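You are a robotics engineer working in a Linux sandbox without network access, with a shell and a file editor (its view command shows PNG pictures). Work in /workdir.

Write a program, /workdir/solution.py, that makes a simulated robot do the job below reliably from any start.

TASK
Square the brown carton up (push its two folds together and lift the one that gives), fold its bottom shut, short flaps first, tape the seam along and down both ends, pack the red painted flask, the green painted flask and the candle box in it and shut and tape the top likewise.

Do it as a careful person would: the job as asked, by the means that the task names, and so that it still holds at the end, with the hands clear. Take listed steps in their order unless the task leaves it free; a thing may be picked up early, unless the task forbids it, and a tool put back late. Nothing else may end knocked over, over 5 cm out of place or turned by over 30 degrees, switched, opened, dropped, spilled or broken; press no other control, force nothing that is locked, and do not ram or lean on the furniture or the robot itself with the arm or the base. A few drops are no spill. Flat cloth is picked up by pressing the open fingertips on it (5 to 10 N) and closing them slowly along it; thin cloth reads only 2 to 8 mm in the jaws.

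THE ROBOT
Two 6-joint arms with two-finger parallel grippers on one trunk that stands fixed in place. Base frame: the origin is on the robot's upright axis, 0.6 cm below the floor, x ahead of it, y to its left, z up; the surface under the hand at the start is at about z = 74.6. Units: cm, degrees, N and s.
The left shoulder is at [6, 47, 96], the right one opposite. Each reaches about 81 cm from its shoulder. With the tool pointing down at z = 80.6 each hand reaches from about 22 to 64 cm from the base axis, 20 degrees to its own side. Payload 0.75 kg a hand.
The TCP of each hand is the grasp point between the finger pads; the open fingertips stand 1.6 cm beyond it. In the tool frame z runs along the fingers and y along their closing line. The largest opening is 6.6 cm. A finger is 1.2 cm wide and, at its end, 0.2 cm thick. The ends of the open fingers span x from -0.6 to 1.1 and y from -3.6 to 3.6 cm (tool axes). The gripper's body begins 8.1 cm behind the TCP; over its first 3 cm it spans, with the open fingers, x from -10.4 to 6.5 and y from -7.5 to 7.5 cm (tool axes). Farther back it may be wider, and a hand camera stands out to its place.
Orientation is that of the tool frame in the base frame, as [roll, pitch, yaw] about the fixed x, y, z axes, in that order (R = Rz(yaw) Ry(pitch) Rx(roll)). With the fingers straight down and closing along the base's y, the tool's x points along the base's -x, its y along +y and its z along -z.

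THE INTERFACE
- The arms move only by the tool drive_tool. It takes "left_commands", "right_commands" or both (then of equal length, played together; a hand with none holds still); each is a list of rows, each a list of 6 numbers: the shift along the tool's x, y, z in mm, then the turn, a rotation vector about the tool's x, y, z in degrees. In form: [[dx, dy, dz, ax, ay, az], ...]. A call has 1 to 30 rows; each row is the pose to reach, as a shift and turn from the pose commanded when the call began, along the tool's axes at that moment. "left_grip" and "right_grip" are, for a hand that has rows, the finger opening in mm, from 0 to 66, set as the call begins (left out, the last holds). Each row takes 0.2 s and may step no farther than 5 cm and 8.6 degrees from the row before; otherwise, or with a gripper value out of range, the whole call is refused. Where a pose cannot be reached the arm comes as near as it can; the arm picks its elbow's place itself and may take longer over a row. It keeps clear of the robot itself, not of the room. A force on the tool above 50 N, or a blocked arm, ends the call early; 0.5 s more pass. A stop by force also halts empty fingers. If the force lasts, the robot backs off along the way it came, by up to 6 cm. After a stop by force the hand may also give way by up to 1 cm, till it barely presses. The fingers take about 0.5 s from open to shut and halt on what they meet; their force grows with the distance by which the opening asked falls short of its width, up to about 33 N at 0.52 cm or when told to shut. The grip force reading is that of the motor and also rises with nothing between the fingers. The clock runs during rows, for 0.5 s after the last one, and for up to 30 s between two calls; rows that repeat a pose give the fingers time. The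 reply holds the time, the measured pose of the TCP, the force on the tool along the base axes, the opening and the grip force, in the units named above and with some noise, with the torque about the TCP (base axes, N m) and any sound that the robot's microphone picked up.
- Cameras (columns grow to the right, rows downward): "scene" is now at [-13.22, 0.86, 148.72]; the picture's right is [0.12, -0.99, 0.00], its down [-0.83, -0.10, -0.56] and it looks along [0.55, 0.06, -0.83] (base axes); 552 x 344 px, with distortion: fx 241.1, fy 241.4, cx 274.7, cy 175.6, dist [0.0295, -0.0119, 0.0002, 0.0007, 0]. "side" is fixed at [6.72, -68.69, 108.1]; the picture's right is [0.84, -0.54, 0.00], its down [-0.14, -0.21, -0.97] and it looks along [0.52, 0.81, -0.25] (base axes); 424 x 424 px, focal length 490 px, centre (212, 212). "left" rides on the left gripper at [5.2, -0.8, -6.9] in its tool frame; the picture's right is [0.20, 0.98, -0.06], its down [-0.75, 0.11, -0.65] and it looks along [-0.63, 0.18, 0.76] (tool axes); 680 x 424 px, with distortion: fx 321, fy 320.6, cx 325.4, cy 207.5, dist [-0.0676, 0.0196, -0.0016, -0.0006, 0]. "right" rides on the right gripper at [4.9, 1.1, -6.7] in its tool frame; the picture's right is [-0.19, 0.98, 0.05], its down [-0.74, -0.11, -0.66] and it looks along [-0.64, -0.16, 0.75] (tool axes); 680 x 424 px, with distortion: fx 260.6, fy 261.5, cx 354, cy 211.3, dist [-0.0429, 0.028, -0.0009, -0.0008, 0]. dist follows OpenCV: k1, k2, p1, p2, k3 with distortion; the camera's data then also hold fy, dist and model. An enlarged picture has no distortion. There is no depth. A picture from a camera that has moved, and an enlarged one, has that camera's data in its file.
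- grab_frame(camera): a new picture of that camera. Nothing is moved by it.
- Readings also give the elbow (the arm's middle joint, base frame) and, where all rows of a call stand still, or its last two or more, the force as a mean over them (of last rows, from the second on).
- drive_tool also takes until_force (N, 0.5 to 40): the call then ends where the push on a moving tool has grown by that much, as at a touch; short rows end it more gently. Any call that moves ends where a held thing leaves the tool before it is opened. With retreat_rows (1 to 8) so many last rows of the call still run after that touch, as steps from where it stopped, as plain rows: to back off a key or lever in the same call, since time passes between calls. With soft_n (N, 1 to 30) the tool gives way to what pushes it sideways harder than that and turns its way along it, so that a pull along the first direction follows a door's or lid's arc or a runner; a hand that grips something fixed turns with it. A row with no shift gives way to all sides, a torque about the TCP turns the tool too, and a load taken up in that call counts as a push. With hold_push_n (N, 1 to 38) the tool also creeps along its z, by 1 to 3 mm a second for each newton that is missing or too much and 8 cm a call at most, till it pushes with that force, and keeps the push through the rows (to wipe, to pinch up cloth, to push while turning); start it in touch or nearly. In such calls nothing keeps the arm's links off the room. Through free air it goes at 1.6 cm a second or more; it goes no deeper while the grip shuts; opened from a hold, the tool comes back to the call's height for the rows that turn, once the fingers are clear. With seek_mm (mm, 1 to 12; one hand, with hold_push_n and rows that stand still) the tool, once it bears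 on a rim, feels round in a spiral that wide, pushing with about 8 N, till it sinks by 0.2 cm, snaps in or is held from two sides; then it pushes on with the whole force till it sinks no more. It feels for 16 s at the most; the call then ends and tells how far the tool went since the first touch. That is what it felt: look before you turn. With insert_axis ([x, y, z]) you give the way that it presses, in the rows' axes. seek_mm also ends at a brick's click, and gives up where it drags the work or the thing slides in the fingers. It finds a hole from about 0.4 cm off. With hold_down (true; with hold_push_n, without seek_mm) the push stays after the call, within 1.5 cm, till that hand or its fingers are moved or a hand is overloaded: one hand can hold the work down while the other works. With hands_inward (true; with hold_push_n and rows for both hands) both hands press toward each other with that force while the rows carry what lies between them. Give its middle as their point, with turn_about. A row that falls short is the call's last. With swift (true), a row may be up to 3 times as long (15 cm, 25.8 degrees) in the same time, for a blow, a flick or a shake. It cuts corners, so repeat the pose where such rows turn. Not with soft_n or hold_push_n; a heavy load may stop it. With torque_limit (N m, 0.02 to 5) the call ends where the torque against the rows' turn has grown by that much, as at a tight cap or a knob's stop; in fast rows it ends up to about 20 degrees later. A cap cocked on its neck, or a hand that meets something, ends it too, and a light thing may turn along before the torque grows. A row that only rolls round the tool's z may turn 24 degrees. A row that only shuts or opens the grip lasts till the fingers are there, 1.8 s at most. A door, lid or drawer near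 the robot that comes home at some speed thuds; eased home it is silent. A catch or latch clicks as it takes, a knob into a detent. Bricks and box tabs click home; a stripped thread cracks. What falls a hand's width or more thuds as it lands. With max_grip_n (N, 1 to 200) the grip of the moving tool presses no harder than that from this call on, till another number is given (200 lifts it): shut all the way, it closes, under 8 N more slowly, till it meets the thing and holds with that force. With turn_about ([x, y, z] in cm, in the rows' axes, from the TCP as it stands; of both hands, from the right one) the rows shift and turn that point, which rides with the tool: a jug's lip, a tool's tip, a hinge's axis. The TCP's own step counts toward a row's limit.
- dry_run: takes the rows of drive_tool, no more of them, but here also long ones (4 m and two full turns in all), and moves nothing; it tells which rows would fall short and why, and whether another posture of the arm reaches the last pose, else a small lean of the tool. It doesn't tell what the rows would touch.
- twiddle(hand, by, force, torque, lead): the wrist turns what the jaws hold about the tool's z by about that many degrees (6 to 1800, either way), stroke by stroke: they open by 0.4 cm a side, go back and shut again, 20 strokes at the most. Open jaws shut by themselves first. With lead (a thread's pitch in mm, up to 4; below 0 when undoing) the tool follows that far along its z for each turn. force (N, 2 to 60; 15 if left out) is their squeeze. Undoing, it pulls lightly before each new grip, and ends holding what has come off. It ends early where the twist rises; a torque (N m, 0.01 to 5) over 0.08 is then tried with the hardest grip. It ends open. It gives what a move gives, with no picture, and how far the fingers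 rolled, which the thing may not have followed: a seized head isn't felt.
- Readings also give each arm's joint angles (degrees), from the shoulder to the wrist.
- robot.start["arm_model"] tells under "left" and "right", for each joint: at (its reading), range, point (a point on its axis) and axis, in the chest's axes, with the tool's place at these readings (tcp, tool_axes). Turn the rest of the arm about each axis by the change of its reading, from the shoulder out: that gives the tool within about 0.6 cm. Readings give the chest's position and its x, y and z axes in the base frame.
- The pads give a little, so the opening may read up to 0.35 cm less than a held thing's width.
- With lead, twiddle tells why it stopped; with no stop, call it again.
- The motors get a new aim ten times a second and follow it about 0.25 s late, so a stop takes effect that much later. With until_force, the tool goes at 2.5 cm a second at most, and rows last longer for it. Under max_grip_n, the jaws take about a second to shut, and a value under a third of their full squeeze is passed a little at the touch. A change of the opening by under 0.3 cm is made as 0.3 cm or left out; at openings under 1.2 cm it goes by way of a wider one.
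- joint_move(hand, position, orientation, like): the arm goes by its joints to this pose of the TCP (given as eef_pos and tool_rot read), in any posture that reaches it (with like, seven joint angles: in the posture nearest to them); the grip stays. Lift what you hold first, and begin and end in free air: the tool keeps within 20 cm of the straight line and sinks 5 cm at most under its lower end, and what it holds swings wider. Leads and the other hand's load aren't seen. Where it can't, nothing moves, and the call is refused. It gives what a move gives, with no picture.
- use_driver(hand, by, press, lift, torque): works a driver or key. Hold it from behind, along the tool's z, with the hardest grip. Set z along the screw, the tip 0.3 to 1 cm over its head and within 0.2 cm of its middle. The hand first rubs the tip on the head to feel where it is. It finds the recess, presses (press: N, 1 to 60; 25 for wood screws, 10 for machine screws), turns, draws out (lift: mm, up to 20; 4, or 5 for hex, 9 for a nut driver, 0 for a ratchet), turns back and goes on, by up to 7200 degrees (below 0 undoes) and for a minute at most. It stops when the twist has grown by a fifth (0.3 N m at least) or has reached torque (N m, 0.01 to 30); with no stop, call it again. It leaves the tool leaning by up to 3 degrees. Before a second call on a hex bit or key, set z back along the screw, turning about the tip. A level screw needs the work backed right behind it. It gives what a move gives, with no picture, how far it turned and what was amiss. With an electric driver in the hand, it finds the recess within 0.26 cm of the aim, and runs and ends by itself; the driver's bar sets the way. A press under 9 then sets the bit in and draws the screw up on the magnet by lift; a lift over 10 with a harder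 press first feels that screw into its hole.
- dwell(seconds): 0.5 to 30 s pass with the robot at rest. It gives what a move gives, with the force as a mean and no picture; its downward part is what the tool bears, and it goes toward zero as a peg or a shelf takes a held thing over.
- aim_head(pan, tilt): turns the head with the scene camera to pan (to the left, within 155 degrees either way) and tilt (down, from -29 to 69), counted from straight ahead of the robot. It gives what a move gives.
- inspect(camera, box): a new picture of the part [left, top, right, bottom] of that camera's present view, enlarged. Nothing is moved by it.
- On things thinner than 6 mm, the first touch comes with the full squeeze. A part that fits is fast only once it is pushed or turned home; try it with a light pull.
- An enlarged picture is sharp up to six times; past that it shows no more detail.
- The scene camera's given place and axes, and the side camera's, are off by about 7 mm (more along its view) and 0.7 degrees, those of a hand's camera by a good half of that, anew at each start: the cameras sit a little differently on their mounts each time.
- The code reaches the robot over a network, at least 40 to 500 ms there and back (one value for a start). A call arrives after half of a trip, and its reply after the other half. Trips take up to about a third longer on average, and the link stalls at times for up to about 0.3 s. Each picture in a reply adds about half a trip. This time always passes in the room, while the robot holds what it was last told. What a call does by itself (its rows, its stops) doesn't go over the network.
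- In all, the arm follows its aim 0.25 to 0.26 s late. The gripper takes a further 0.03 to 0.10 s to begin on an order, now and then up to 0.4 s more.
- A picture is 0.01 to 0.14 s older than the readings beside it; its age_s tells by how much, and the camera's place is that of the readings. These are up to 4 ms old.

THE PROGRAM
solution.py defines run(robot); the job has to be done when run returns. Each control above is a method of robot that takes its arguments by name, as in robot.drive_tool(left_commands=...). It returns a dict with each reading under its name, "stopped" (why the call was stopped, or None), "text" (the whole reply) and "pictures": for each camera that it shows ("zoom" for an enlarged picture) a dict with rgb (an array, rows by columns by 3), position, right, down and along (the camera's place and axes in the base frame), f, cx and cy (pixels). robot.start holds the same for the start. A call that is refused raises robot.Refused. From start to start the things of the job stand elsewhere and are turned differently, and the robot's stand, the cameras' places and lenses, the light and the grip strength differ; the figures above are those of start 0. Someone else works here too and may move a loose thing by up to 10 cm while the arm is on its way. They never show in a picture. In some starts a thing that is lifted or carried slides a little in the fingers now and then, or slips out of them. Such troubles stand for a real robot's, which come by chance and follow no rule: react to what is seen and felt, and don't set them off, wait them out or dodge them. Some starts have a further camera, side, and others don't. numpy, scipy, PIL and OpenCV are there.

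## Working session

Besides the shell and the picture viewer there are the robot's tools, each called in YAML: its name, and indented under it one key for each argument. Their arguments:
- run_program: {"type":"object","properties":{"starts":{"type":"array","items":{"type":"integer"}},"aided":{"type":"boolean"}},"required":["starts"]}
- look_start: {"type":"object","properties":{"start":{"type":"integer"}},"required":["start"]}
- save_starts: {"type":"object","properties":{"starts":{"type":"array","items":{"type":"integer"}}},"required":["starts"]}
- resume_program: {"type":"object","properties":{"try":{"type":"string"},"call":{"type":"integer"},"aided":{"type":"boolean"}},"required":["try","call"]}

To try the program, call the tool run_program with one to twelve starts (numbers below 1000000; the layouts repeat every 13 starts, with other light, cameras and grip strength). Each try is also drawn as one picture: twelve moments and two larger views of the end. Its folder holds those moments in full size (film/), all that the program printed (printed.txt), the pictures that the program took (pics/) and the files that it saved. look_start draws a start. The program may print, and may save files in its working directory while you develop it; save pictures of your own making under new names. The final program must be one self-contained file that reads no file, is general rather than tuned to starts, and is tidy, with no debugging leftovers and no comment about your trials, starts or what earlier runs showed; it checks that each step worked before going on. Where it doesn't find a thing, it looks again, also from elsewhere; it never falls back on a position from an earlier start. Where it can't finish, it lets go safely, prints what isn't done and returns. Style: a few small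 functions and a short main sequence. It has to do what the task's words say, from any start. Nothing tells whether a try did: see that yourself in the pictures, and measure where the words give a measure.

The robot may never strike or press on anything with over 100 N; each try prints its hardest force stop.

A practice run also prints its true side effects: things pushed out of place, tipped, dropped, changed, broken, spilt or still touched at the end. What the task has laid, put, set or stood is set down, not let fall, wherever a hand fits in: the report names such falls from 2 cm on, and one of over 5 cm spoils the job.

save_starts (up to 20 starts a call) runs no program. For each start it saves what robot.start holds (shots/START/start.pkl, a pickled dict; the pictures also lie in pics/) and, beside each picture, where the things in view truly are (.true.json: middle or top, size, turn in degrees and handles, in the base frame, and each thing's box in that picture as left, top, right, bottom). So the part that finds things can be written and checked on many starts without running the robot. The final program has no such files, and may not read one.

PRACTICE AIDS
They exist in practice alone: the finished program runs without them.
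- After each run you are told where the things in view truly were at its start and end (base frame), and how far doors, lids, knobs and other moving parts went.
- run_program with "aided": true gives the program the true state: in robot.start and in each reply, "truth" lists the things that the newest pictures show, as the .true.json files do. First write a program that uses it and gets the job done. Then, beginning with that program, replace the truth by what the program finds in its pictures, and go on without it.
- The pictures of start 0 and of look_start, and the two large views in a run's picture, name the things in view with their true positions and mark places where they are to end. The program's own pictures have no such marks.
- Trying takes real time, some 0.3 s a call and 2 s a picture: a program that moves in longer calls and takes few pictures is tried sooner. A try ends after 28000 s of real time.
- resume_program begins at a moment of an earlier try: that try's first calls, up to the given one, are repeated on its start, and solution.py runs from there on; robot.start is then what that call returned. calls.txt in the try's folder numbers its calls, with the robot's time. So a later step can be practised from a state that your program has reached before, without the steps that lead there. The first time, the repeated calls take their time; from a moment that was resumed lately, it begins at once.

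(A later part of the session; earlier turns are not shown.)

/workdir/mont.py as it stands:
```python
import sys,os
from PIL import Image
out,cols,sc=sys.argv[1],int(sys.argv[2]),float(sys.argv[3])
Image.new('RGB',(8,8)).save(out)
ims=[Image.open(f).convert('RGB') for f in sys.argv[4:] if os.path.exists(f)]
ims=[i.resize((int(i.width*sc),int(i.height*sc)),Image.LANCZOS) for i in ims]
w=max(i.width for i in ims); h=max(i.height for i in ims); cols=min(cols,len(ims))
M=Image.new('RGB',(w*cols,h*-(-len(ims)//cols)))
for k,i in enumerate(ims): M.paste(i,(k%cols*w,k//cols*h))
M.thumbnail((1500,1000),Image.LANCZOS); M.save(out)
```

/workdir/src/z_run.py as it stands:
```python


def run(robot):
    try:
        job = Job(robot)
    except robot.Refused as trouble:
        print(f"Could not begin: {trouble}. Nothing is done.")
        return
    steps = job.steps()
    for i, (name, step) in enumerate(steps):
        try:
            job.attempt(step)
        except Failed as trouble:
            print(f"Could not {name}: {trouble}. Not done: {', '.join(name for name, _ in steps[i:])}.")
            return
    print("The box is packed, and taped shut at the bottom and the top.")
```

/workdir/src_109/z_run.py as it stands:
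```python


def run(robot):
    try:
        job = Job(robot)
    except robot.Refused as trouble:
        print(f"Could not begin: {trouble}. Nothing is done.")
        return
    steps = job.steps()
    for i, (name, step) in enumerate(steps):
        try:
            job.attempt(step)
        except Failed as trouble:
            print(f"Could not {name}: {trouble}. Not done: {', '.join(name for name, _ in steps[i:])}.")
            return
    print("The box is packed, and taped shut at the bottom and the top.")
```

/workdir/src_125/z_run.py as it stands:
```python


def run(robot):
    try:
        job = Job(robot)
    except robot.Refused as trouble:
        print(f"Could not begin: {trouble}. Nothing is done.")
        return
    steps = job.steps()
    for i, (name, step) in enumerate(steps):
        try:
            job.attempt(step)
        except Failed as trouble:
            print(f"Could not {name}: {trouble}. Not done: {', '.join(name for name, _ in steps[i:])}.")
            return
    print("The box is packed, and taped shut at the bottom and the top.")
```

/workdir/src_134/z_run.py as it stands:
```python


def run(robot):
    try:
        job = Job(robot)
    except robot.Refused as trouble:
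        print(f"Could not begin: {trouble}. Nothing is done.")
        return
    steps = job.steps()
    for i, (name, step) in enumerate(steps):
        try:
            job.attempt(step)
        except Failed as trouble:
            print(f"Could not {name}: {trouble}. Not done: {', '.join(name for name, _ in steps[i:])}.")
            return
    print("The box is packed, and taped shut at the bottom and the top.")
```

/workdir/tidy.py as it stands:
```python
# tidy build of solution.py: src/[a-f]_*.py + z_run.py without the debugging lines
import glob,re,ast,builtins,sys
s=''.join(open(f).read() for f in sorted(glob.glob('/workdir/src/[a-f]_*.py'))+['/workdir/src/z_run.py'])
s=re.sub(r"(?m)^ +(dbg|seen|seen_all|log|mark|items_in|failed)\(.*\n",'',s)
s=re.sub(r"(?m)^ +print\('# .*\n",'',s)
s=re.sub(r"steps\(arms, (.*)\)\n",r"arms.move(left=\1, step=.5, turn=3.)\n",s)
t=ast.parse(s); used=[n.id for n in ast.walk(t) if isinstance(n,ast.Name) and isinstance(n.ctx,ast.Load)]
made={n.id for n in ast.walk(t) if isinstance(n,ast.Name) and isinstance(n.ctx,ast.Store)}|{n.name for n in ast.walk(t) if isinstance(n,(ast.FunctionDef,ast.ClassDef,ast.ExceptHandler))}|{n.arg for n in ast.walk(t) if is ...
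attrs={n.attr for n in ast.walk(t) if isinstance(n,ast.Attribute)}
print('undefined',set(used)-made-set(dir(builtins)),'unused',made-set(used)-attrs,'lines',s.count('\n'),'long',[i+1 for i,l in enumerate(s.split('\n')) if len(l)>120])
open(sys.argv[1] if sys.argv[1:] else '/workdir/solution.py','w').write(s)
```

resume_program:
  try: "146_start147"
  call: 58
  aided: true

```text
start 147: the program ran to its end; ended at 1309 s after 571 calls; force stops 0; side effects: none; picture: runs/147_start147/film.png
truly, at the start (base frame, cm): brown carton middle [39.0, -6.2, 73.9], turned -105.0 degrees; red painted flask middle [34.0, 25.3, 75.7], turned 82.0 degrees; brown carton inside top [35.1, -5.2, 81.6], turned -105.0 degrees; green painted flask middle [41.3, 22.8, 75.7], turned -95.0 degrees; candle box middle [48.1, 21.1, 75.9], turned 86.0 degrees; brown carton left bottom flap middle [31.9, -1.7, 74.6], turned to 0.0 degrees (shut 90.0, open 0.0); brown carton front bottom flap middle [30.9, -4.1, 73.9], turned to 0.0 degrees (shut 90.0, open 0.0); brown carton back bottom flap middle [27.0, -18.6, 74.8], turned to 0.0 degrees (shut 90.0, open 0.0); order tray middle [41.4, 21.7, 74.6], turned -103.0 degrees; brown carton left wall middle [39.6, -3.8, 74.6], turned to 2.0 degrees (shut 90.0, open 0.0); brown carton back wall middle [35.2, -20.7, 74.8], turned to 178.0 degrees (shut 90.0, open 0.0); brown carton left top flap middle [47.3, -5.8, 74.6], turned to 0.0 degrees (shut 90.0, open 0.0); brown carton front top flap middle [47.1, -8.3, 73.9], turned to 0.0 degrees (shut 90.0, open 0.0); brown carton back top flap middle [43.3, -22.8, 74.8], turned to 0.0 degrees (shut 90.0, open 0.0)
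truly, at the end (base frame, cm): brown carton middle [36.7, -9.5, 78.5], turned 145.0 degrees; red painted flask middle [47.0, -6.6, 75.9], turned -124.0 degrees; brown carton inside top [41.2, -3.2, 74.5], turned 145.0 degrees; green painted flask middle [40.3, -2.2, 75.8], turned 58.0 degrees; candle box middle [43.1, -3.8, 78.9], turned 58.0 degrees; order tray middle [40.7, 22.0, 74.6], turned -103.0 degrees; checked cloth middle [58.3, 49.1, 75.8], its own corners [[65.0, 49.1, 76.8], [64.2, 41.5, 73.9], [64.7, 43.5, 76.6], [53.6, 59.7, 73.8]], 22% lying open
truly, parts that move: brown carton left bottom flap turns from 90 (shut) to 0 (open) degrees: 0 at the start, 0 to 95.2 on the way, 89.7 at the end; brown carton front bottom flap turns from 90 (shut) to 0 (open) degrees: 0 at the start, -1.1 to 90.5 on the way, 90 at the end; brown carton back bottom flap turns from 90 (shut) to 0 (open) degrees: 0 at the start, -10.2 to 90.3 on the way, 90 at the end; brown carton left wall turns from 90 (shut) to 0 (open) degrees: 2 at the start, 2 to 135 on the way, 88.2 at the end; brown carton back wall turns from 90 (shut) to 0 (open) degrees: 178 at the start, 45 to 178 on the way, 91.8 at the end; brown carton left top flap turns from 90 (shut) to 0 (open) degrees: 0 at the start, 0 to 94.5 on the way, 90 at the end; brown carton front top flap turns from 90 (shut) to 0 (open) degrees: 0 at the start, -99.3 to 90.3 on the way, 90.3 at the end; brown carton back top flap turns from 90 (shut) to 0 (open) degrees: 0 at the start, -0.9 to 90.5 on the way, 90.3 at the end
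# another strip 0 0 1 True
all done
```

```bash
cd /workdir && grep -E '^(slid|# carton|short 90|# tape [-.0-9]|sq 28)' runs/147_start147/log.txt | sed 's/\.0 90//' | cut -c1-120; python3 tidy.py && cp solution.py sol_148.py && cp -r src src_148
```

```text
# carton [64] 37.7,-13.1,74.3 -103 (1.15) s0.99
slid [71] C 38.8,-5.4,74.1 -97.0 1 W- b0,0,0,0 t0,-,0,0 l-0.3,0.2,0.4 r-2.4,0.2,0.1  
# carton [76] 39.4,-12.2,74.3 -92 (1.20) s0.99
sq 28 8 [88] C 39.2,-4.2,74.0 -92.0 1 l0.4,-0.4,0.4 r0.1,0.4,0.2 
sq 28 0 [94] l0.3,-0.2,0.4 r-0.1,-0.0,-0.3 
# carton [98] 39.3,-11.2,74.3 -91 (20.69) s0.93
# carton [118] 38.8,-18.5,74.3 -92 (91.54) s0.72
short 90 [140] C 44.8,0.9,85.9 143 W88 b93,96,0,0 t0,0,0,2 l0.2,-0.2,-0.2 r0.3,-0.4,-0.4 
# tape .52,.50,.50,.49,.51,.50,.51,.51,.50,.53 [238] 40.4,-4.4,90.4 145 (90,90,90,90) s0.00
# tape .24,.23,.22 [238] 40.4,-4.4,90.4 145 (90,90,90,90) s0.00
# tape .30,.24,.00 [238] 40.4,-4.4,90.4 145 (90,90,90,90) s0.00
# tape .52,.50,.50,.49,.50,.50,.50,.51,.51,.50 [332] 41.2,-4.4,90.4 145 (90,90,90,90) s0.00
# tape .25,.23,.23 [332] 41.2,-4.4,90.4 145 (90,90,90,90) s0.00
# tape .30,.22,.16 [332] 41.2,-4.4,90.4 145 (90,90,90,90) s0.00
# tape .52,.50,.50,.49,.50,.51,.50,.51,.52,.51 [336] 41.2,-4.4,90.4 145 (90,90,90,90) s0.00
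# tape .01,-.01,.01,-.02,.00,-.00,.01,-.06,-.04,-.05 [356] 41.0,-2.8,90.4 148 (90,90,90,90) s0.00
short 90 [529] t93,100,-51,0 l0.0,0.1,-0.6 r0.2,-0.4,-0.4 
# tape .51,.52,.49,.50,.49,.51,.50,.50,.52,.51 [626] 41.4,-2.6,82.9 147 (90,90,90,90) s0.00
# tape .23,.20,.20 [626] 41.4,-2.6,82.9 147 (90,90,90,90) s0.00
# tape .13,.11,.18 [626] 41.4,-2.6,82.9 147 (90,90,90,90) s0.00
undefined set() unused {'__init__', 'run', '_'} lines 1474 long []
```

```bash
cd /workdir && cmp solution.py sol_148.py && head -12 solution.py && grep -c -E 'dbg|log\(|seen\(|SPY' solution.py; grep -n -E 'dbg|[^.]log\(|seen\(|SPY' solution.py; ls -d runs/14[6-9]*
```

```text
import re
from contextlib import suppress
from functools import partial
from itertools import cycle

import cv2
import numpy as np
from scipy.ndimage import gaussian_filter1d, map_coordinates
from scipy.optimize import least_squares
from scipy.spatial.transform import Rotation

# ---------------------------------------------------------------- geometry (cm, degrees, N)
2
runs/146_start137
runs/146_start147
runs/147_start147
```

run_program:
  starts: [148,149,150,151,152,153,154,155,156,157,158,159]

```text
start 148: the simulator could not run this start; take another

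start 149: the simulator could not run this start; take another

start 150: the simulator could not run this start; take another

start 151: the simulator could not run this start; take another

start 152: the simulator could not run this start; take another

start 153: the simulator could not run this start; take another

start 154: the simulator could not run this start; take another

start 155: the simulator could not run this start; take another

start 156: the simulator could not run this start; take another

start 157: the simulator could not run this start; take another

start 158: the simulator could not run this start; take another

start 159: the simulator could not run this start; take another
```

```bash
cd /workdir; df -h /workdir /tmp | cat; du -sh runs shots /tmp 2>/dev/null; free -m; ls -d runs/14[6-9]* runs/15* 2>/dev/null; ls -la runs/148_start148 2>/dev/null
```

```text
Filesystem      Size  Used Avail Use% Mounted on
/dev/vda        252G  9.4G   72G  12% /
/dev/vda        252G  9.4G   72G  12% /
7.8G	runs
52M	shots
98M	/tmp
               total        used        free      shared  buff/cache   available
Mem:            3984         338        3692          13         156        3646
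Swap:              0           0           0
runs/146_start137
runs/146_start147
runs/147_start147
```

run_program:
  starts: [160]

```text
start 160: the program ran to its end; ended at 1181 s after 481 calls; force stops 0; side effects: none; picture: runs/149_start160/film.png
truly, at the start (base frame, cm): brown carton middle [39.0, -6.2, 73.9], turned -105.0 degrees; red painted flask middle [34.0, 25.3, 75.7], turned 82.0 degrees; brown carton inside top [35.1, -5.2, 81.6], turned -105.0 degrees; green painted flask middle [41.3, 22.8, 75.7], turned -95.0 degrees; candle box middle [48.1, 21.1, 75.9], turned 86.0 degrees; order tray middle [41.4, 21.7, 74.6], turned -103.0 degrees; brown carton left bottom flap middle [31.9, -1.7, 74.6], turned to 0.0 degrees (shut 90.0, open 0.0); brown carton left wall middle [39.6, -3.8, 74.6], turned to 2.0 degrees (shut 90.0, open 0.0); brown carton front bottom flap middle [30.9, -4.1, 73.9], turned to 0.0 degrees (shut 90.0, open 0.0); brown carton back bottom flap middle [27.0, -18.6, 74.8], turned to 0.0 degrees (shut 90.0, open 0.0); brown carton back wall middle [35.2, -20.7, 74.8], turned to 178.0 degrees (shut 90.0, open 0.0); brown carton left top flap middle [47.3, -5.8, 74.6], turned to 0.0 degrees (shut 90.0, open 0.0); brown carton front top flap middle [47.1, -8.3, 73.9], turned to 0.0 degrees (shut 90.0, open 0.0); brown carton back top flap middle [43.3, -22.8, 74.8], turned to 0.0 degrees (shut 90.0, open 0.0); checked cloth middle [58.3, 49.1, 75.8], its own corners [[65.0, 49.1, 76.8], [64.2, 41.5, 73.9], [64.7, 43.5, 76.6], [53.6, 59.7, 73.8]], 22% lying open
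truly, at the end (base frame, cm): brown carton middle [44.7, 3.4, 78.5], turned -36.0 degrees; red painted flask middle [46.4, -6.4, 75.9], turned 51.0 degrees; brown carton inside top [40.2, -2.7, 74.5], turned -36.0 degrees; green painted flask middle [39.7, -1.8, 75.7], turned 55.0 degrees; candle box middle [43.3, -3.6, 78.7], turned 51.0 degrees; red tape gun middle [42.4, -43.7, 76.6], turned -44.0 degrees; order tray middle [41.0, 20.5, 74.6], turned -103.0 degrees; checked cloth middle [58.3, 49.1, 75.8], its own corners [[65.0, 49.1, 76.8], [64.2, 41.5, 73.9], [64.7, 43.5, 76.6], [53.6, 59.7, 73.8]], 22% lying open; brown carton back top flap middle [38.4, -6.2, 83.0], turned to 90.3 degrees (shut 90.0, open 0.0); brown carton back wall middle [36.1, -9.3, 78.5], turned to 92.4 degrees (shut 90.0, open 0.0); brown carton right top flap middle [45.5, -6.8, 82.6], turned to 90.0 degrees (shut 90.0, open 0.0)
truly, parts that move: brown carton left bottom flap turns from 90 (shut) to 0 (open) degrees: 0 at the start, 0 to 95.2 on the way, 89.7 at the end; brown carton left wall turns from 90 (shut) to 0 (open) degrees: 2 at the start, 2 to 135 on the way, 87.6 at the end; brown carton front bottom flap turns from 90 (shut) to 0 (open) degrees: 0 at the start, -1.1 to 90.5 on the way, 90 at the end; brown carton back bottom flap turns from 90 (shut) to 0 (open) degrees: 0 at the start, -10.2 to 90.3 on the way, 90 at the end; brown carton back wall turns from 90 (shut) to 0 (open) degrees: 178 at the start, 45 to 178 on the way, 92.4 at the end; brown carton left top flap turns from 90 (shut) to 0 (open) degrees: 0 at the start, -2 to 97.1 on the way, 90 at the end; brown carton front top flap turns from 90 (shut) to 0 (open) degrees: 0 at the start, -2.8 to 90.5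 on the way, 90.3 at the end; brown carton back top flap turns from 90 (shut) to 0 (open) degrees: 0 at the start, -99.5 to 90.3 on the way, 90.3 at the end
Trying again at 699 s: the fingers missed it.
The box is packed, and taped shut at the bottom and the top.
```

View /workdir/runs/149_start160/film.png

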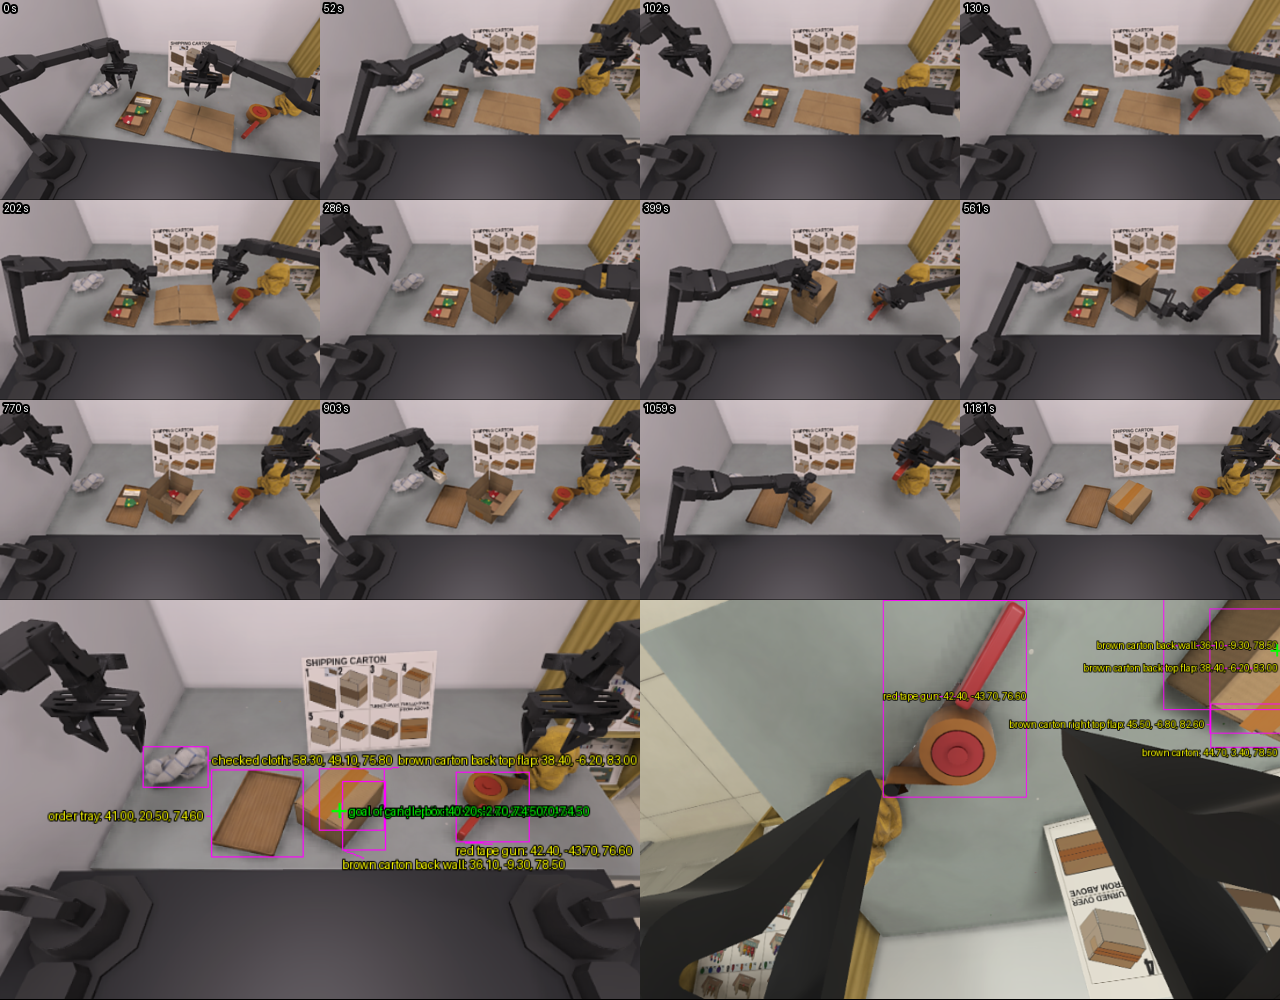

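run_program:
  starts: [161,162,163,164,165,166]

```text
start 161: the program ran to its end; ended at 1135 s after 481 calls; force stops 0; side effects: none; picture: runs/150_start161/film.png
truly, at the start (base frame, cm): brown carton middle [47.4, 0.3, 75.0], turned -85.0 degrees; red painted flask middle [43.1, 28.6, 76.9], turned 75.0 degrees; brown carton inside top [43.5, 0.0, 82.7], turned -85.0 degrees; green painted flask middle [51.6, 26.0, 76.9], turned 78.0 degrees; candle box middle [60.5, 27.0, 76.8], turned -13.0 degrees; brown carton left bottom flap middle [39.2, 2.1, 75.7], turned to 0.0 degrees (shut 90.0, open 0.0); brown carton front bottom flap middle [39.1, -0.4, 75.0], turned to 0.0 degrees (shut 90.0, open 0.0); brown carton back bottom flap middle [40.5, -15.4, 75.9], turned to 0.0 degrees (shut 90.0, open 0.0); brown carton left wall middle [47.2, 2.8, 75.7], turned to 2.0 degrees (shut 90.0, open 0.0); brown carton right bottom flap middle [41.1, -17.8, 75.3], turned to -0.0 degrees (shut 90.0, open 0.0); brown carton back wall middle [48.8, -14.6, 75.9], turned to 178.0 degrees (shut 90.0, open 0.0); brown carton right wall middle [49.1, -17.1, 75.3], turned to 2.0 degrees (shut 90.0, open 0.0); brown carton left top flap middle [55.1, 3.6, 75.7], turned to 0.0 degrees (shut 90.0, open 0.0); brown carton front top flap middle [55.8, 1.1, 75.0], turned to 0.0 degrees (shut 90.0, open 0.0); order tray middle [52.5, 26.0, 75.7], turned -92.0 degrees; brown carton back top flap middle [57.2, -13.8, 75.9], turned to 0.0 degrees (shut 90.0, open 0.0)
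truly, at the end (base frame, cm): brown carton middle [45.6, 3.7, 79.6], turned -36.0 degrees; red painted flask middle [46.2, -6.4, 77.1], turned 66.0 degrees; brown carton inside top [41.1, -2.5, 75.6], turned -36.0 degrees; green painted flask middle [40.7, -2.5, 77.0], turned -129.0 degrees; candle box middle [42.9, -4.7, 80.1], turned -138.0 degrees; red tape gun middle [49.6, -38.4, 77.7], turned 10.0 degrees; order tray middle [52.6, 25.8, 75.7], turned -92.0 degrees; brown carton back top flap middle [39.4, -6.0, 84.1], turned to 90.3 degrees (shut 90.0, open 0.0); brown carton back wall middle [37.1, -9.1, 79.6], turned to 92.5 degrees (shut 90.0, open 0.0); brown carton right top flap middle [46.5, -6.6, 83.8], turned to 90.0 degrees (shut 90.0, open 0.0)
truly, parts that move: brown carton left bottom flap turns from 90 (shut) to 0 (open) degrees: 0 at the start, 0 to 93.6 on the way, 89.7 at the end; brown carton front bottom flap turns from 90 (shut) to 0 (open) degrees: 0 at the start, -0.5 to 90.4 on the way, 90 at the end; brown carton back bottom flap turns from 90 (shut) to 0 (open) degrees: 0 at the start, -9.4 to 90.4 on the way, 90 at the end; brown carton left wall turns from 90 (shut) to 0 (open) degrees: 2 at the start, 2 to 135 on the way, 87.5 at the end; brown carton right bottom flap turns from 90 (shut) to 0 (open) degrees: -0 at the start, -0.1 to 96.9 on the way, 89.7 at the end; brown carton back wall turns from 90 (shut) to 0 (open) degrees: 178 at the start, 45 to 178 on the way, 92.5 at the end; brown carton right wall turns from 90 (shut) to 0 (open) degrees: 2 at the start, 2 to 135 on the way, 87.5 at the end; brown carton left top flap turns from 90 (shut) to 0 (open) degrees: 0 at the start, -1.6 to 99.1 on the way, 90 at the end
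Trying again at 662 s: the fingers missed it.
The box is packed, and taped shut at the bottom and the top.

start 162: the program ran to its end; ended at 1456 s after 609 calls; force stops 0; side effects: none; picture: runs/150_start162/film.png
truly, at the start (base frame, cm): red painted flask middle [51.0, 27.0, 76.7], turned 68.0 degrees; brown carton inside top [38.2, -9.1, 82.4], turned -68.0 degrees; green painted flask middle [42.5, 28.6, 76.7], turned -96.0 degrees; candle box middle [57.7, 25.7, 76.6], turned 85.0 degrees; brown carton left bottom flap middle [33.5, -8.3, 75.4], turned to 0.0 degrees (shut 90.0, open 0.0); brown carton left wall middle [40.9, -5.3, 75.4], turned to 2.0 degrees (shut 90.0, open 0.0); brown carton front bottom flap middle [34.1, -10.8, 74.7], turned to 0.0 degrees (shut 90.0, open 0.0); brown carton left top flap middle [48.3, -2.3, 75.4], turned to 0.0 degrees (shut 90.0, open 0.0); brown carton front top flap middle [49.6, -4.5, 74.7], turned to 0.0 degrees (shut 90.0, open 0.0); order tray middle [50.0, 25.6, 75.4], turned -101.0 degrees; brown carton back bottom flap middle [39.6, -24.7, 75.6], turned to 0.0 degrees (shut 90.0, open 0.0); brown carton back wall middle [47.4, -21.6, 75.6], turned to 178.0 degrees (shut 90.0, open 0.0); brown carton right bottom flap middle [40.9, -26.9, 75.0], turned to -0.0 degrees (shut 90.0, open 0.0); brown carton right wall middle [48.4, -23.9, 75.0], turned to 2.0 degrees (shut 90.0, open 0.0); brown carton back top flap middle [55.2, -18.5, 75.6], turned to 0.0 degrees (shut 90.0, open 0.0); brown carton right top flap middle [55.8, -20.9, 75.0], turned to -0.0 degrees (shut 90.0, open 0.0)
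truly, at the end (base frame, cm): brown carton middle [45.7, 2.5, 79.3], turned -37.0 degrees; red painted flask middle [36.0, -0.2, 76.9], turned -126.0 degrees; brown carton inside top [41.1, -3.7, 75.3], turned -37.0 degrees; green painted flask middle [42.3, -4.5, 76.7], turned -122.0 degrees; candle box middle [37.5, -4.2, 79.4], turned -127.0 degrees; red tape gun middle [44.9, -41.5, 77.4], turned -50.0 degrees; order tray middle [50.0, 25.6, 75.4], turned -101.0 degrees; brown carton back top flap middle [39.4, -7.2, 83.8], turned to 90.3 degrees (shut 90.0, open 0.0); brown carton back wall middle [37.1, -10.3, 79.3], turned to 92.6 degrees (shut 90.0, open 0.0); brown carton right top flap middle [46.4, -7.8, 83.5], turned to 90.0 degrees (shut 90.0, open 0.0)
truly, parts that move: brown carton left bottom flap turns from 90 (shut) to 0 (open) degrees: 0 at the start, 0 to 92.6 on the way, 89.7 at the end; brown carton left wall turns from 90 (shut) to 0 (open) degrees: 2 at the start, 2 to 135 on the way, 87.4 at the end; brown carton front bottom flap turns from 90 (shut) to 0 (open) degrees: 0 at the start, -0.6 to 90.4 on the way, 90 at the end; brown carton left top flap turns from 90 (shut) to 0 (open) degrees: 0 at the start, 0 to 94.1 on the way, 90 at the end; brown carton front top flap turns from 90 (shut) to 0 (open) degrees: 0 at the start, -100.3 to 90.3 on the way, 90.3 at the end; brown carton back bottom flap turns from 90 (shut) to 0 (open) degrees: 0 at the start, -10.5 to 90.3 on the way, 90 at the end; brown carton back wall turns from 90 (shut) to 0 (open) degrees: 178 at the start, 45 to 178 on the way, 92.6 at the end; brown carton right bottom flap turns from 90 (shut) to 0 (open) degrees: -0 at the start, -0.1 to 94.1 on the way, 89.7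 at the end
The box is packed, and taped shut at the bottom and the top.

start 163: the program ran to its end; ended at 1084 s after 465 calls; force stops 0; side effects: none; picture: runs/150_start163/film.png
truly, at the start (base frame, cm): brown carton middle [39.1, -0.7, 73.3], turned -103.0 degrees; red painted flask middle [29.8, 24.0, 75.2], turned 99.0 degrees; brown carton inside top [35.2, 0.2, 81.0], turned -103.0 degrees; green painted flask middle [37.6, 24.7, 75.2], turned -76.0 degrees; candle box middle [44.9, 27.3, 75.1], turned 88.0 degrees; order tray middle [37.8, 25.8, 73.9], turned -78.0 degrees; brown carton left bottom flap middle [31.8, 3.5, 74.0], turned to 0.0 degrees (shut 90.0, open 0.0); brown carton front bottom flap middle [30.9, 1.2, 73.3], turned to 0.0 degrees (shut 90.0, open 0.0); brown carton back bottom flap middle [27.7, -13.5, 74.2], turned to 0.0 degrees (shut 90.0, open 0.0); brown carton left wall middle [39.6, 1.8, 74.0], turned to 2.0 degrees (shut 90.0, open 0.0); brown carton back wall middle [35.8, -15.3, 74.2], turned to 178.0 degrees (shut 90.0, open 0.0); brown carton right bottom flap middle [27.5, -16.0, 73.6], turned to -0.0 degrees (shut 90.0, open 0.0); brown carton right wall middle [35.3, -17.8, 73.6], turned to 2.0 degrees (shut 90.0, open 0.0); checked cloth middle [53.1, 54.8, 75.2], its own corners [[59.8, 55.4, 76.2], [59.7, 47.8, 73.3], [60.0, 49.8, 76.0], [47.5, 64.9, 73.2]], 22% lying open; brown carton left top flap middle [47.4, 0.1, 74.0], turned to 0.0 degrees (shut 90.0, open 0.0); brown carton front top flap middle [47.3, -2.5, 73.3], turned to 0.0 degrees (shut 90.0, open 0.0)
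truly, at the end (base frame, cm): brown carton middle [45.5, 3.2, 77.9], turned -36.0 degrees; red painted flask middle [47.2, -6.6, 75.5], turned -123.0 degrees; brown carton inside top [41.1, -3.0, 73.9], turned -36.0 degrees; green painted flask middle [40.8, -2.1, 75.2], turned -120.0 degrees; candle box middle [42.6, -5.2, 78.0], turned 57.0 degrees; red tape gun middle [47.5, -36.4, 76.0], turned 31.0 degrees; order tray middle [38.0, 25.9, 73.9], turned -79.0 degrees; checked cloth middle [53.1, 54.8, 75.2], its own corners [[59.8, 55.4, 76.2], [59.7, 47.8, 73.3], [60.0, 49.8, 76.0], [47.5, 64.9, 73.2]], 22% lying open; brown carton back top flap middle [39.2, -6.4, 82.4], turned to 90.3 degrees (shut 90.0, open 0.0); brown carton back wall middle [36.9, -9.5, 77.9], turned to 91.8 degrees (shut 90.0, open 0.0); brown carton right top flap middle [46.4, -7.0, 82.1], turned to 90.0 degrees (shut 90.0, open 0.0)
truly, parts that move: brown carton left bottom flap turns from 90 (shut) to 0 (open) degrees: 0 at the start, 0 to 94 on the way, 89.7 at the end; brown carton front bottom flap turns from 90 (shut) to 0 (open) degrees: 0 at the start, -6.5 to 90.3 on the way, 90 at the end; brown carton back bottom flap turns from 90 (shut) to 0 (open) degrees: 0 at the start, -10.9 to 90.3 on the way, 90 at the end; brown carton left wall turns from 90 (shut) to 0 (open) degrees: 2 at the start, 2 to 135 on the way, 88.2 at the end; brown carton back wall turns from 90 (shut) to 0 (open) degrees: 178 at the start, 45 to 178 on the way, 91.8 at the end; brown carton right bottom flap turns from 90 (shut) to 0 (open) degrees: -0 at the start, -0 to 90 on the way, 89.7 at the end; brown carton right wall turns from 90 (shut) to 0 (open) degrees: 2 at the start, 2 to 135 on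 the way, 88.2 at the end; brown carton left top flap turns from 90 (shut) to 0 (open) degrees: 0 at the start, -2.3 to 99.3 on the way, 90 at the end
The box is packed, and taped shut at the bottom and the top.

start 164: the program ran to its end; ended at 1117 s after 431 calls; force stops 0; side effects: none; picture: runs/150_start164/film.png
truly, at the start (base frame, cm): brown carton middle [47.0, -7.4, 74.0], turned -95.0 degrees; red painted flask middle [42.3, 24.8, 76.0], turned 86.0 degrees; brown carton inside top [43.0, -7.0, 81.7], turned -95.0 degrees; green painted flask middle [50.5, 26.2, 76.0], turned -99.0 degrees; candle box middle [59.6, 25.7, 75.9], turned 111.0 degrees; brown carton back bottom flap middle [37.4, -21.6, 74.9], turned to 0.0 degrees (shut 90.0, open 0.0); brown carton front bottom flap middle [38.6, -6.7, 74.0], turned to 0.0 degrees (shut 90.0, open 0.0); brown carton left bottom flap middle [39.2, -4.2, 74.7], turned to 0.0 degrees (shut 90.0, open 0.0); brown carton back wall middle [45.7, -22.3, 74.9], turned to 178.0 degrees (shut 90.0, open 0.0); brown carton left wall middle [47.2, -4.9, 74.7], turned to 2.0 degrees (shut 90.0, open 0.0); order tray middle [51.3, 25.8, 74.7], turned -90.0 degrees; brown carton back top flap middle [54.1, -23.0, 74.9], turned to 0.0 degrees (shut 90.0, open 0.0); brown carton left top flap middle [55.2, -5.6, 74.7], turned to 0.0 degrees (shut 90.0, open 0.0); brown carton front top flap middle [55.3, -8.1, 74.0], turned to 0.0 degrees (shut 90.0, open 0.0); red tape gun middle [49.1, -42.2, 76.8], turned 50.0 degrees
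truly, at the end (base frame, cm): brown carton middle [45.7, 3.5, 78.6], turned -33.0 degrees; red painted flask middle [46.9, -6.6, 76.2], turned 64.0 degrees; brown carton inside top [41.6, -3.0, 74.6], turned -33.0 degrees; green painted flask middle [41.1, -2.6, 76.2], turned -129.0 degrees; candle box middle [43.3, -4.5, 79.5], turned 58.0 degrees; red tape gun middle [49.5, -42.4, 76.8], turned 49.0 degrees; order tray middle [50.5, 25.8, 74.7], turned -91.0 degrees; brown carton back top flap middle [40.0, -6.6, 83.1], turned to 90.3 degrees (shut 90.0, open 0.0); brown carton back wall middle [37.9, -9.8, 78.6], turned to 92.6 degrees (shut 90.0, open 0.0); brown carton right top flap middle [47.1, -6.7, 82.8], turned to 90.0 degrees (shut 90.0, open 0.0)
truly, parts that move: brown carton back bottom flap turns from 90 (shut) to 0 (open) degrees: 0 at the start, -10.4 to 90.3 on the way, 90 at the end; brown carton front bottom flap turns from 90 (shut) to 0 (open) degrees: 0 at the start, -0.2 to 90.4 on the way, 90 at the end; brown carton left bottom flap turns from 90 (shut) to 0 (open) degrees: 0 at the start, 0 to 93.4 on the way, 89.7 at the end; brown carton back wall turns from 90 (shut) to 0 (open) degrees: 178 at the start, 45 to 178 on the way, 92.6 at the end; brown carton left wall turns from 90 (shut) to 0 (open) degrees: 2 at the start, 2 to 135 on the way, 87.4 at the end; brown carton back top flap turns from 90 (shut) to 0 (open) degrees: 0 at the start, -97.8 to 90.3 on the way, 90.3 at the end; brown carton left top flap turns from 90 (shut) to 0 (open) degrees: 0 at the start, -2.4 to 95.6 on the way, 90 at the end; brown carton front top flap turns from 90 (shut) to 0 (open) degrees: 0 at the start, -4.1 to 90.4 on the way, 90.3 at the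 end
The box is packed, and taped shut at the bottom and the top.

start 165: the program ran to its end; ended at 1116 s after 450 calls; force stops 0; side effects: none; picture: runs/150_start165/film.png
truly, at the start (base frame, cm): brown carton middle [41.9, -3.5, 74.5], turned -82.0 degrees; red painted flask middle [43.5, 27.5, 76.5], turned 88.0 degrees; brown carton inside top [38.0, -4.1, 82.2], turned -82.0 degrees; green painted flask middle [35.9, 26.5, 76.5], turned -108.0 degrees; candle box middle [50.1, 26.5, 76.4], turned -93.0 degrees; brown carton left bottom flap middle [33.6, -2.1, 75.2], turned to 0.0 degrees (shut 90.0, open 0.0); brown carton front bottom flap middle [33.6, -4.6, 74.5], turned to 0.0 degrees (shut 90.0, open 0.0); brown carton left wall middle [41.5, -1.0, 75.2], turned to 2.0 degrees (shut 90.0, open 0.0); order tray middle [43.5, 27.5, 75.2], turned -92.0 degrees; brown carton back bottom flap middle [35.6, -19.5, 75.4], turned to 0.0 degrees (shut 90.0, open 0.0); brown carton left top flap middle [49.5, 0.0, 75.2], turned to 0.0 degrees (shut 90.0, open 0.0); brown carton right bottom flap middle [36.3, -21.9, 74.8], turned to -0.0 degrees (shut 90.0, open 0.0); brown carton back wall middle [43.9, -18.4, 75.4], turned to 178.0 degrees (shut 90.0, open 0.0); brown carton front top flap middle [50.2, -2.4, 74.5], turned to 0.0 degrees (shut 90.0, open 0.0); brown carton right wall middle [44.2, -20.9, 74.8], turned to 2.0 degrees (shut 90.0, open 0.0); brown carton back top flap middle [52.2, -17.3, 75.4], turned to 0.0 degrees (shut 90.0, open 0.0)
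truly, at the end (base frame, cm): brown carton middle [45.3, 3.2, 79.1], turned -34.0 degrees; red painted flask middle [46.7, -7.5, 76.7], turned 56.0 degrees; brown carton inside top [41.0, -3.1, 75.1], turned -34.0 degrees; green painted flask middle [40.6, -2.3, 76.6], turned 62.0 degrees; candle box middle [43.8, -4.0, 79.5], turned -132.0 degrees; red tape gun middle [47.9, -40.9, 77.2], turned 3.0 degrees; order tray middle [43.2, 27.4, 75.2], turned -92.0 degrees; checked cloth middle [56.9, 52.9, 76.4], its own corners [[63.7, 53.4, 77.4], [63.5, 45.8, 74.5], [63.8, 47.8, 77.2], [51.4, 63.0, 74.4]], 22% lying open; brown carton back top flap middle [39.4, -6.7, 83.6], turned to 90.3 degrees (shut 90.0, open 0.0); brown carton back wall middle [37.2, -9.8, 79.1], turned to 92.6 degrees (shut 90.0, open 0.0); brown carton right top flap middle [46.4, -7.0, 83.3], turned to 90.0 degrees (shut 90.0, open 0.0)
truly, parts that move: brown carton left bottom flap turns from 90 (shut) to 0 (open) degrees: 0 at the start, 0 to 93.7 on the way, 89.7 at the end; brown carton front bottom flap turns from 90 (shut) to 0 (open) degrees: 0 at the start, -1.5 to 90.4 on the way, 90 at the end; brown carton left wall turns from 90 (shut) to 0 (open) degrees: 2 at the start, 2 to 135 on the way, 87.4 at the end; brown carton back bottom flap turns from 90 (shut) to 0 (open) degrees: 0 at the start, -9.9 to 90.3 on the way, 90 at the end; brown carton left top flap turns from 90 (shut) to 0 (open) degrees: 0 at the start, -2.1 to 97.6 on the way, 90 at the end; brown carton right bottom flap turns from 90 (shut) to 0 (open) degrees: -0 at the start, -0 to 96.4 on the way, 89.7 at the end; brown carton back wall turns from 90 (shut) to 0 (open) degrees: 178 at the start, 45 to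 178 on the way, 92.6 at the end; brown carton front top flap turns from 90 (shut) to 0 (open) degrees: 0 at the start, -4 to 90.4 on the way, 90.3 at the end
The box is packed, and taped shut at the bottom and the top.

start 166: the program ran to its end; ended at 743 s after 306 calls; force stops 3, the hardest at 50 N; side effects: none; picture: runs/150_start166/film.png
truly, at the start (base frame, cm): brown carton middle [41.9, -7.1, 73.8], turned -88.0 degrees; red painted flask middle [36.4, 18.4, 75.8], turned 90.0 degrees; brown carton inside top [38.0, -7.3, 81.5], turned -88.0 degrees; green painted flask middle [45.2, 17.8, 75.8], turned -101.0 degrees; candle box middle [54.1, 17.4, 75.6], turned 82.0 degrees; order tray middle [45.1, 18.8, 74.5], turned -93.0 degrees; brown carton left bottom flap middle [33.9, -4.9, 74.5], turned to 0.0 degrees (shut 90.0, open 0.0); brown carton front bottom flap middle [33.6, -7.4, 73.8], turned to 0.0 degrees (shut 90.0, open 0.0); brown carton back bottom flap middle [34.1, -22.4, 74.7], turned to 0.0 degrees (shut 90.0, open 0.0); brown carton left wall middle [41.9, -4.6, 74.5], turned to 2.0 degrees (shut 90.0, open 0.0); brown carton right bottom flap middle [34.6, -24.9, 74.1], turned to -0.0 degrees (shut 90.0, open 0.0); brown carton back wall middle [42.5, -22.1, 74.7], turned to 178.0 degrees (shut 90.0, open 0.0); brown carton left top flap middle [49.8, -4.3, 74.5], turned to 0.0 degrees (shut 90.0, open 0.0); brown carton right wall middle [42.6, -24.6, 74.1], turned to 2.0 degrees (shut 90.0, open 0.0); brown carton front top flap middle [50.3, -6.8, 73.8], turned to 0.0 degrees (shut 90.0, open 0.0); brown carton back top flap middle [50.9, -21.8, 74.7], turned to 0.0 degrees (shut 90.0, open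 0.0)
truly, at the end (base frame, cm): brown carton middle [44.6, 1.3, 85.8], turned 149.0 degrees; red painted flask middle [36.4, 18.4, 75.8], turned 89.0 degrees; brown carton inside top [40.7, -5.3, 89.7], turned 149.0 degrees; green painted flask middle [45.3, 17.9, 75.8], turned -101.0 degrees; candle box middle [54.1, 17.5, 75.6], turned 82.0 degrees; brown carton back bottom flap middle [34.9, -11.4, 94.1], turned to -8.1 degrees (shut 90.0, open 0.0); red tape gun middle [41.9, -44.6, 76.5], turned 52.0 degrees; brown carton back wall middle [35.2, -10.9, 85.8], turned to 97.1 degrees (shut 90.0, open 0.0); brown carton left bottom flap middle [45.8, -7.9, 91.4], turned to 68.2 degrees (shut 90.0, open 0.0); order tray middle [45.1, 18.8, 74.5], turned -93.0 degrees; brown carton left wall middle [48.6, -10.1, 85.8], turned to 82.9 degrees (shut 90.0, open 0.0); brown carton front bottom flap middle [45.0, 2.0, 94.1], turned to -13.2 degrees (shut 90.0, open 0.0); brown carton right bottom flap middle [33.1, -1.1, 92.9], turned to 40.4 degrees (shut 90.0, open 0.0); brown carton back top flap middle [35.4, -10.6, 77.4], turned to 5.4 degrees (shut 90.0, open 0.0)
truly, parts that move: brown carton left bottom flap turns from 90 (shut) to 0 (open) degrees: 0 at the start, 0 to 93.3 on the way, 68.2 at the end; brown carton front bottom flap turns from 90 (shut) to 0 (open) degrees: 0 at the start, -26.2 to 0.8 on the way, -13.2 at the end; brown carton back bottom flap turns from 90 (shut) to 0 (open) degrees: 0 at the start, -19.7 to 0.7 on the way, -8.1 at the end; brown carton left wall turns from 90 (shut) to 0 (open) degrees: 2 at the start, 2 to 135 on the way, 82.9 at the end; brown carton right bottom flap turns from 90 (shut) to 0 (open) degrees: -0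 at the start, -0.1 to 70.6 on the way, 40.4 at the end; brown carton back wall turns from 90 (shut) to 0 (open) degrees: 178 at the start, 45 to 178 on the way, 97.1 at the end; brown carton left top flap turns from 90 (shut) to 0 (open) degrees: 0 at the start, 0 to 4 on the way, 1.4 at the end; brown carton right wall turns from 90 (shut) to 0 (open) degrees: 2 at the start, 2 to 135 on the way, 82.9 at the end
Trying again at 382 s: the carton does not stay square.
Trying again at 472 s: stopped in row 14 (left hand): the force on the tool passed its limit at 50 N (the readings are from after the stop); the commanded pose is now the measured one.
Trying again at 602 s: stopped in row 14 (left hand): the force on the tool passed its limit at 50 N (the readings are from after the stop); the commanded pose is now the measured one.
Trying again at 642 s: stopped in row 9 (left hand): the force on the tool passed its limit at 50 N (the readings are from after the stop); the commanded pose is now the measured one.
Could not shut and tape the bottom: the fingers missed the flap. Not done: shut and tape the bottom, turn it over, pack the red flask, pack the green flask, pack the candle box, shut and tape the top.
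```

```bash
cd /workdir && ls runs/150_start166/pics | grep png | tr '\n' ' ' | sed 's/\.png//g'; echo; grep -n -E 'inspect|dwell' runs/150_start166/calls.txt | awk '{print $1,$2}' | sed 's/^[0-9]*://' | tr '\n' ';'; cat pm.py
```

```text
000_left 000_right 000_scene 000_side 005_scene 007_zoom 008_zoom 009_zoom 013_left 016_left 019_left 021_left 024_left 026_left 029_left 031_left 034_left 037_left 043_right 046_right 048_right 052_right 055_right 057_right 060_right 064_right 067_right 069_right 072_zoom 074_zoom 075_zoom 085_zoom 086_zoom 087_zoom 097_zoom 098_zoom 099_zoom 109_zoom 110_zoom 111_zoom 120_zoom 121_zoom 122_zoom 132_zoom 133_zoom 134_zoom 143_zoom 144_zoom 145_zoom 154_zoom 155_zoom 157_zoom 172_zoom 173_zoom 200_zoom 201_zoom 213_zoom 214_zoom 235_zoom 236_zoom 245_zoom 246_zoom 255_zoom 256_zoom 264_zoom 265_zoom 274_zoom 275_zoom 296_zoom 297_zoom 298_zoom 299_zoom 301_right 314_zoom 315_zoom 324_zoom 325_zoom 326_zoom 327_zoom 333_zoom 334_zoom 
1 1.1;7 7.6;8 8.4;9 8.9;56 134.3;57 135.9;58 136.3;66 154.6;67 156.2;68 156.6;76 174.3;77 176.1;78 176.5;86 192.9;87 194.5;88 194.9;96 212.2;97 213.8;98 214.2;106 231.8;107 233.5;108 234.0;116 251.7;117 253.3;118 253.8;126 271.5;127 273.2;128 273.6;141 314.4;142 316.1;153 356.0;165 382.3;166 384.0;177 414.2;178 416.5;197 472.2;198 474.6;206 491.9;207 494.4;215 510.7;216 513.2;224 529.7;225 532.2;233 548.5;234 551.0;253 602.5;254 605.0;255 605.6;256 608.2;270 642.2;271 644.7;279 662.1;280 664.5;281 665.2;282 667.6;288 691.0;289 693.4;# pm.py run first last kind cols scale : montage of a tidy run's own pictures
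import sys,glob,cv2,numpy as np,os
r,a,b,kind,cols,k=sys.argv[1],int(sys.argv[2]),int(sys.argv[3]),sys.argv[4],int(sys.argv[5]),float(sys.argv[6])
import json
fs=[f for f in sorted(glob.glob(f'/workdir/runs/{r}/pics/*.png')) if a<=int(os.path.basename(f)[:3])<=b]
def ok(f):
    if kind=='all': return True
    if 'zoom' not in f: return False
    d=json.load(open(f[:-4]+'.json')); al=[0,(d['cx']-276)/d['f']]
    return kind=='zoom' or (al[1]>.12 if kind=='tray' else al[1]<-.3 if kind=='gun' else -.3<al[1]<.12)
ims=[]
for f in filter(ok,fs):
    im=cv2.resize(cv2.imread(f),(int(552*k),int(344*k)),interpolation=cv2.INTER_AREA); cv2.putText(im,os.path.basename(f)[:3],(2,14),0,.5,(0,0,255),1); ims.append(im)
H,W=ims[0].shape[:2]; S=np.zeros((H*-(-len(ims)//cols),W*cols,3),np.uint8)
for n,i in enumerate(ims): S[n//cols*H:n//cols*H+H,n%cols*W:n%cols*W+W]=i
cv2.imwrite('/tmp/a.png',S); print(len(ims))
```

```bash
cd /workdir && P=runs/150_start166/pics; python3 mont.py /tmp/a.png 5 .58 $(for n in 075 086 098 110 121 133 144 155 173 201 214 236 246 256 265 275 297 315 325 334; do echo $P/${n}_zoom.png; done)
```

```text
(no output)
```

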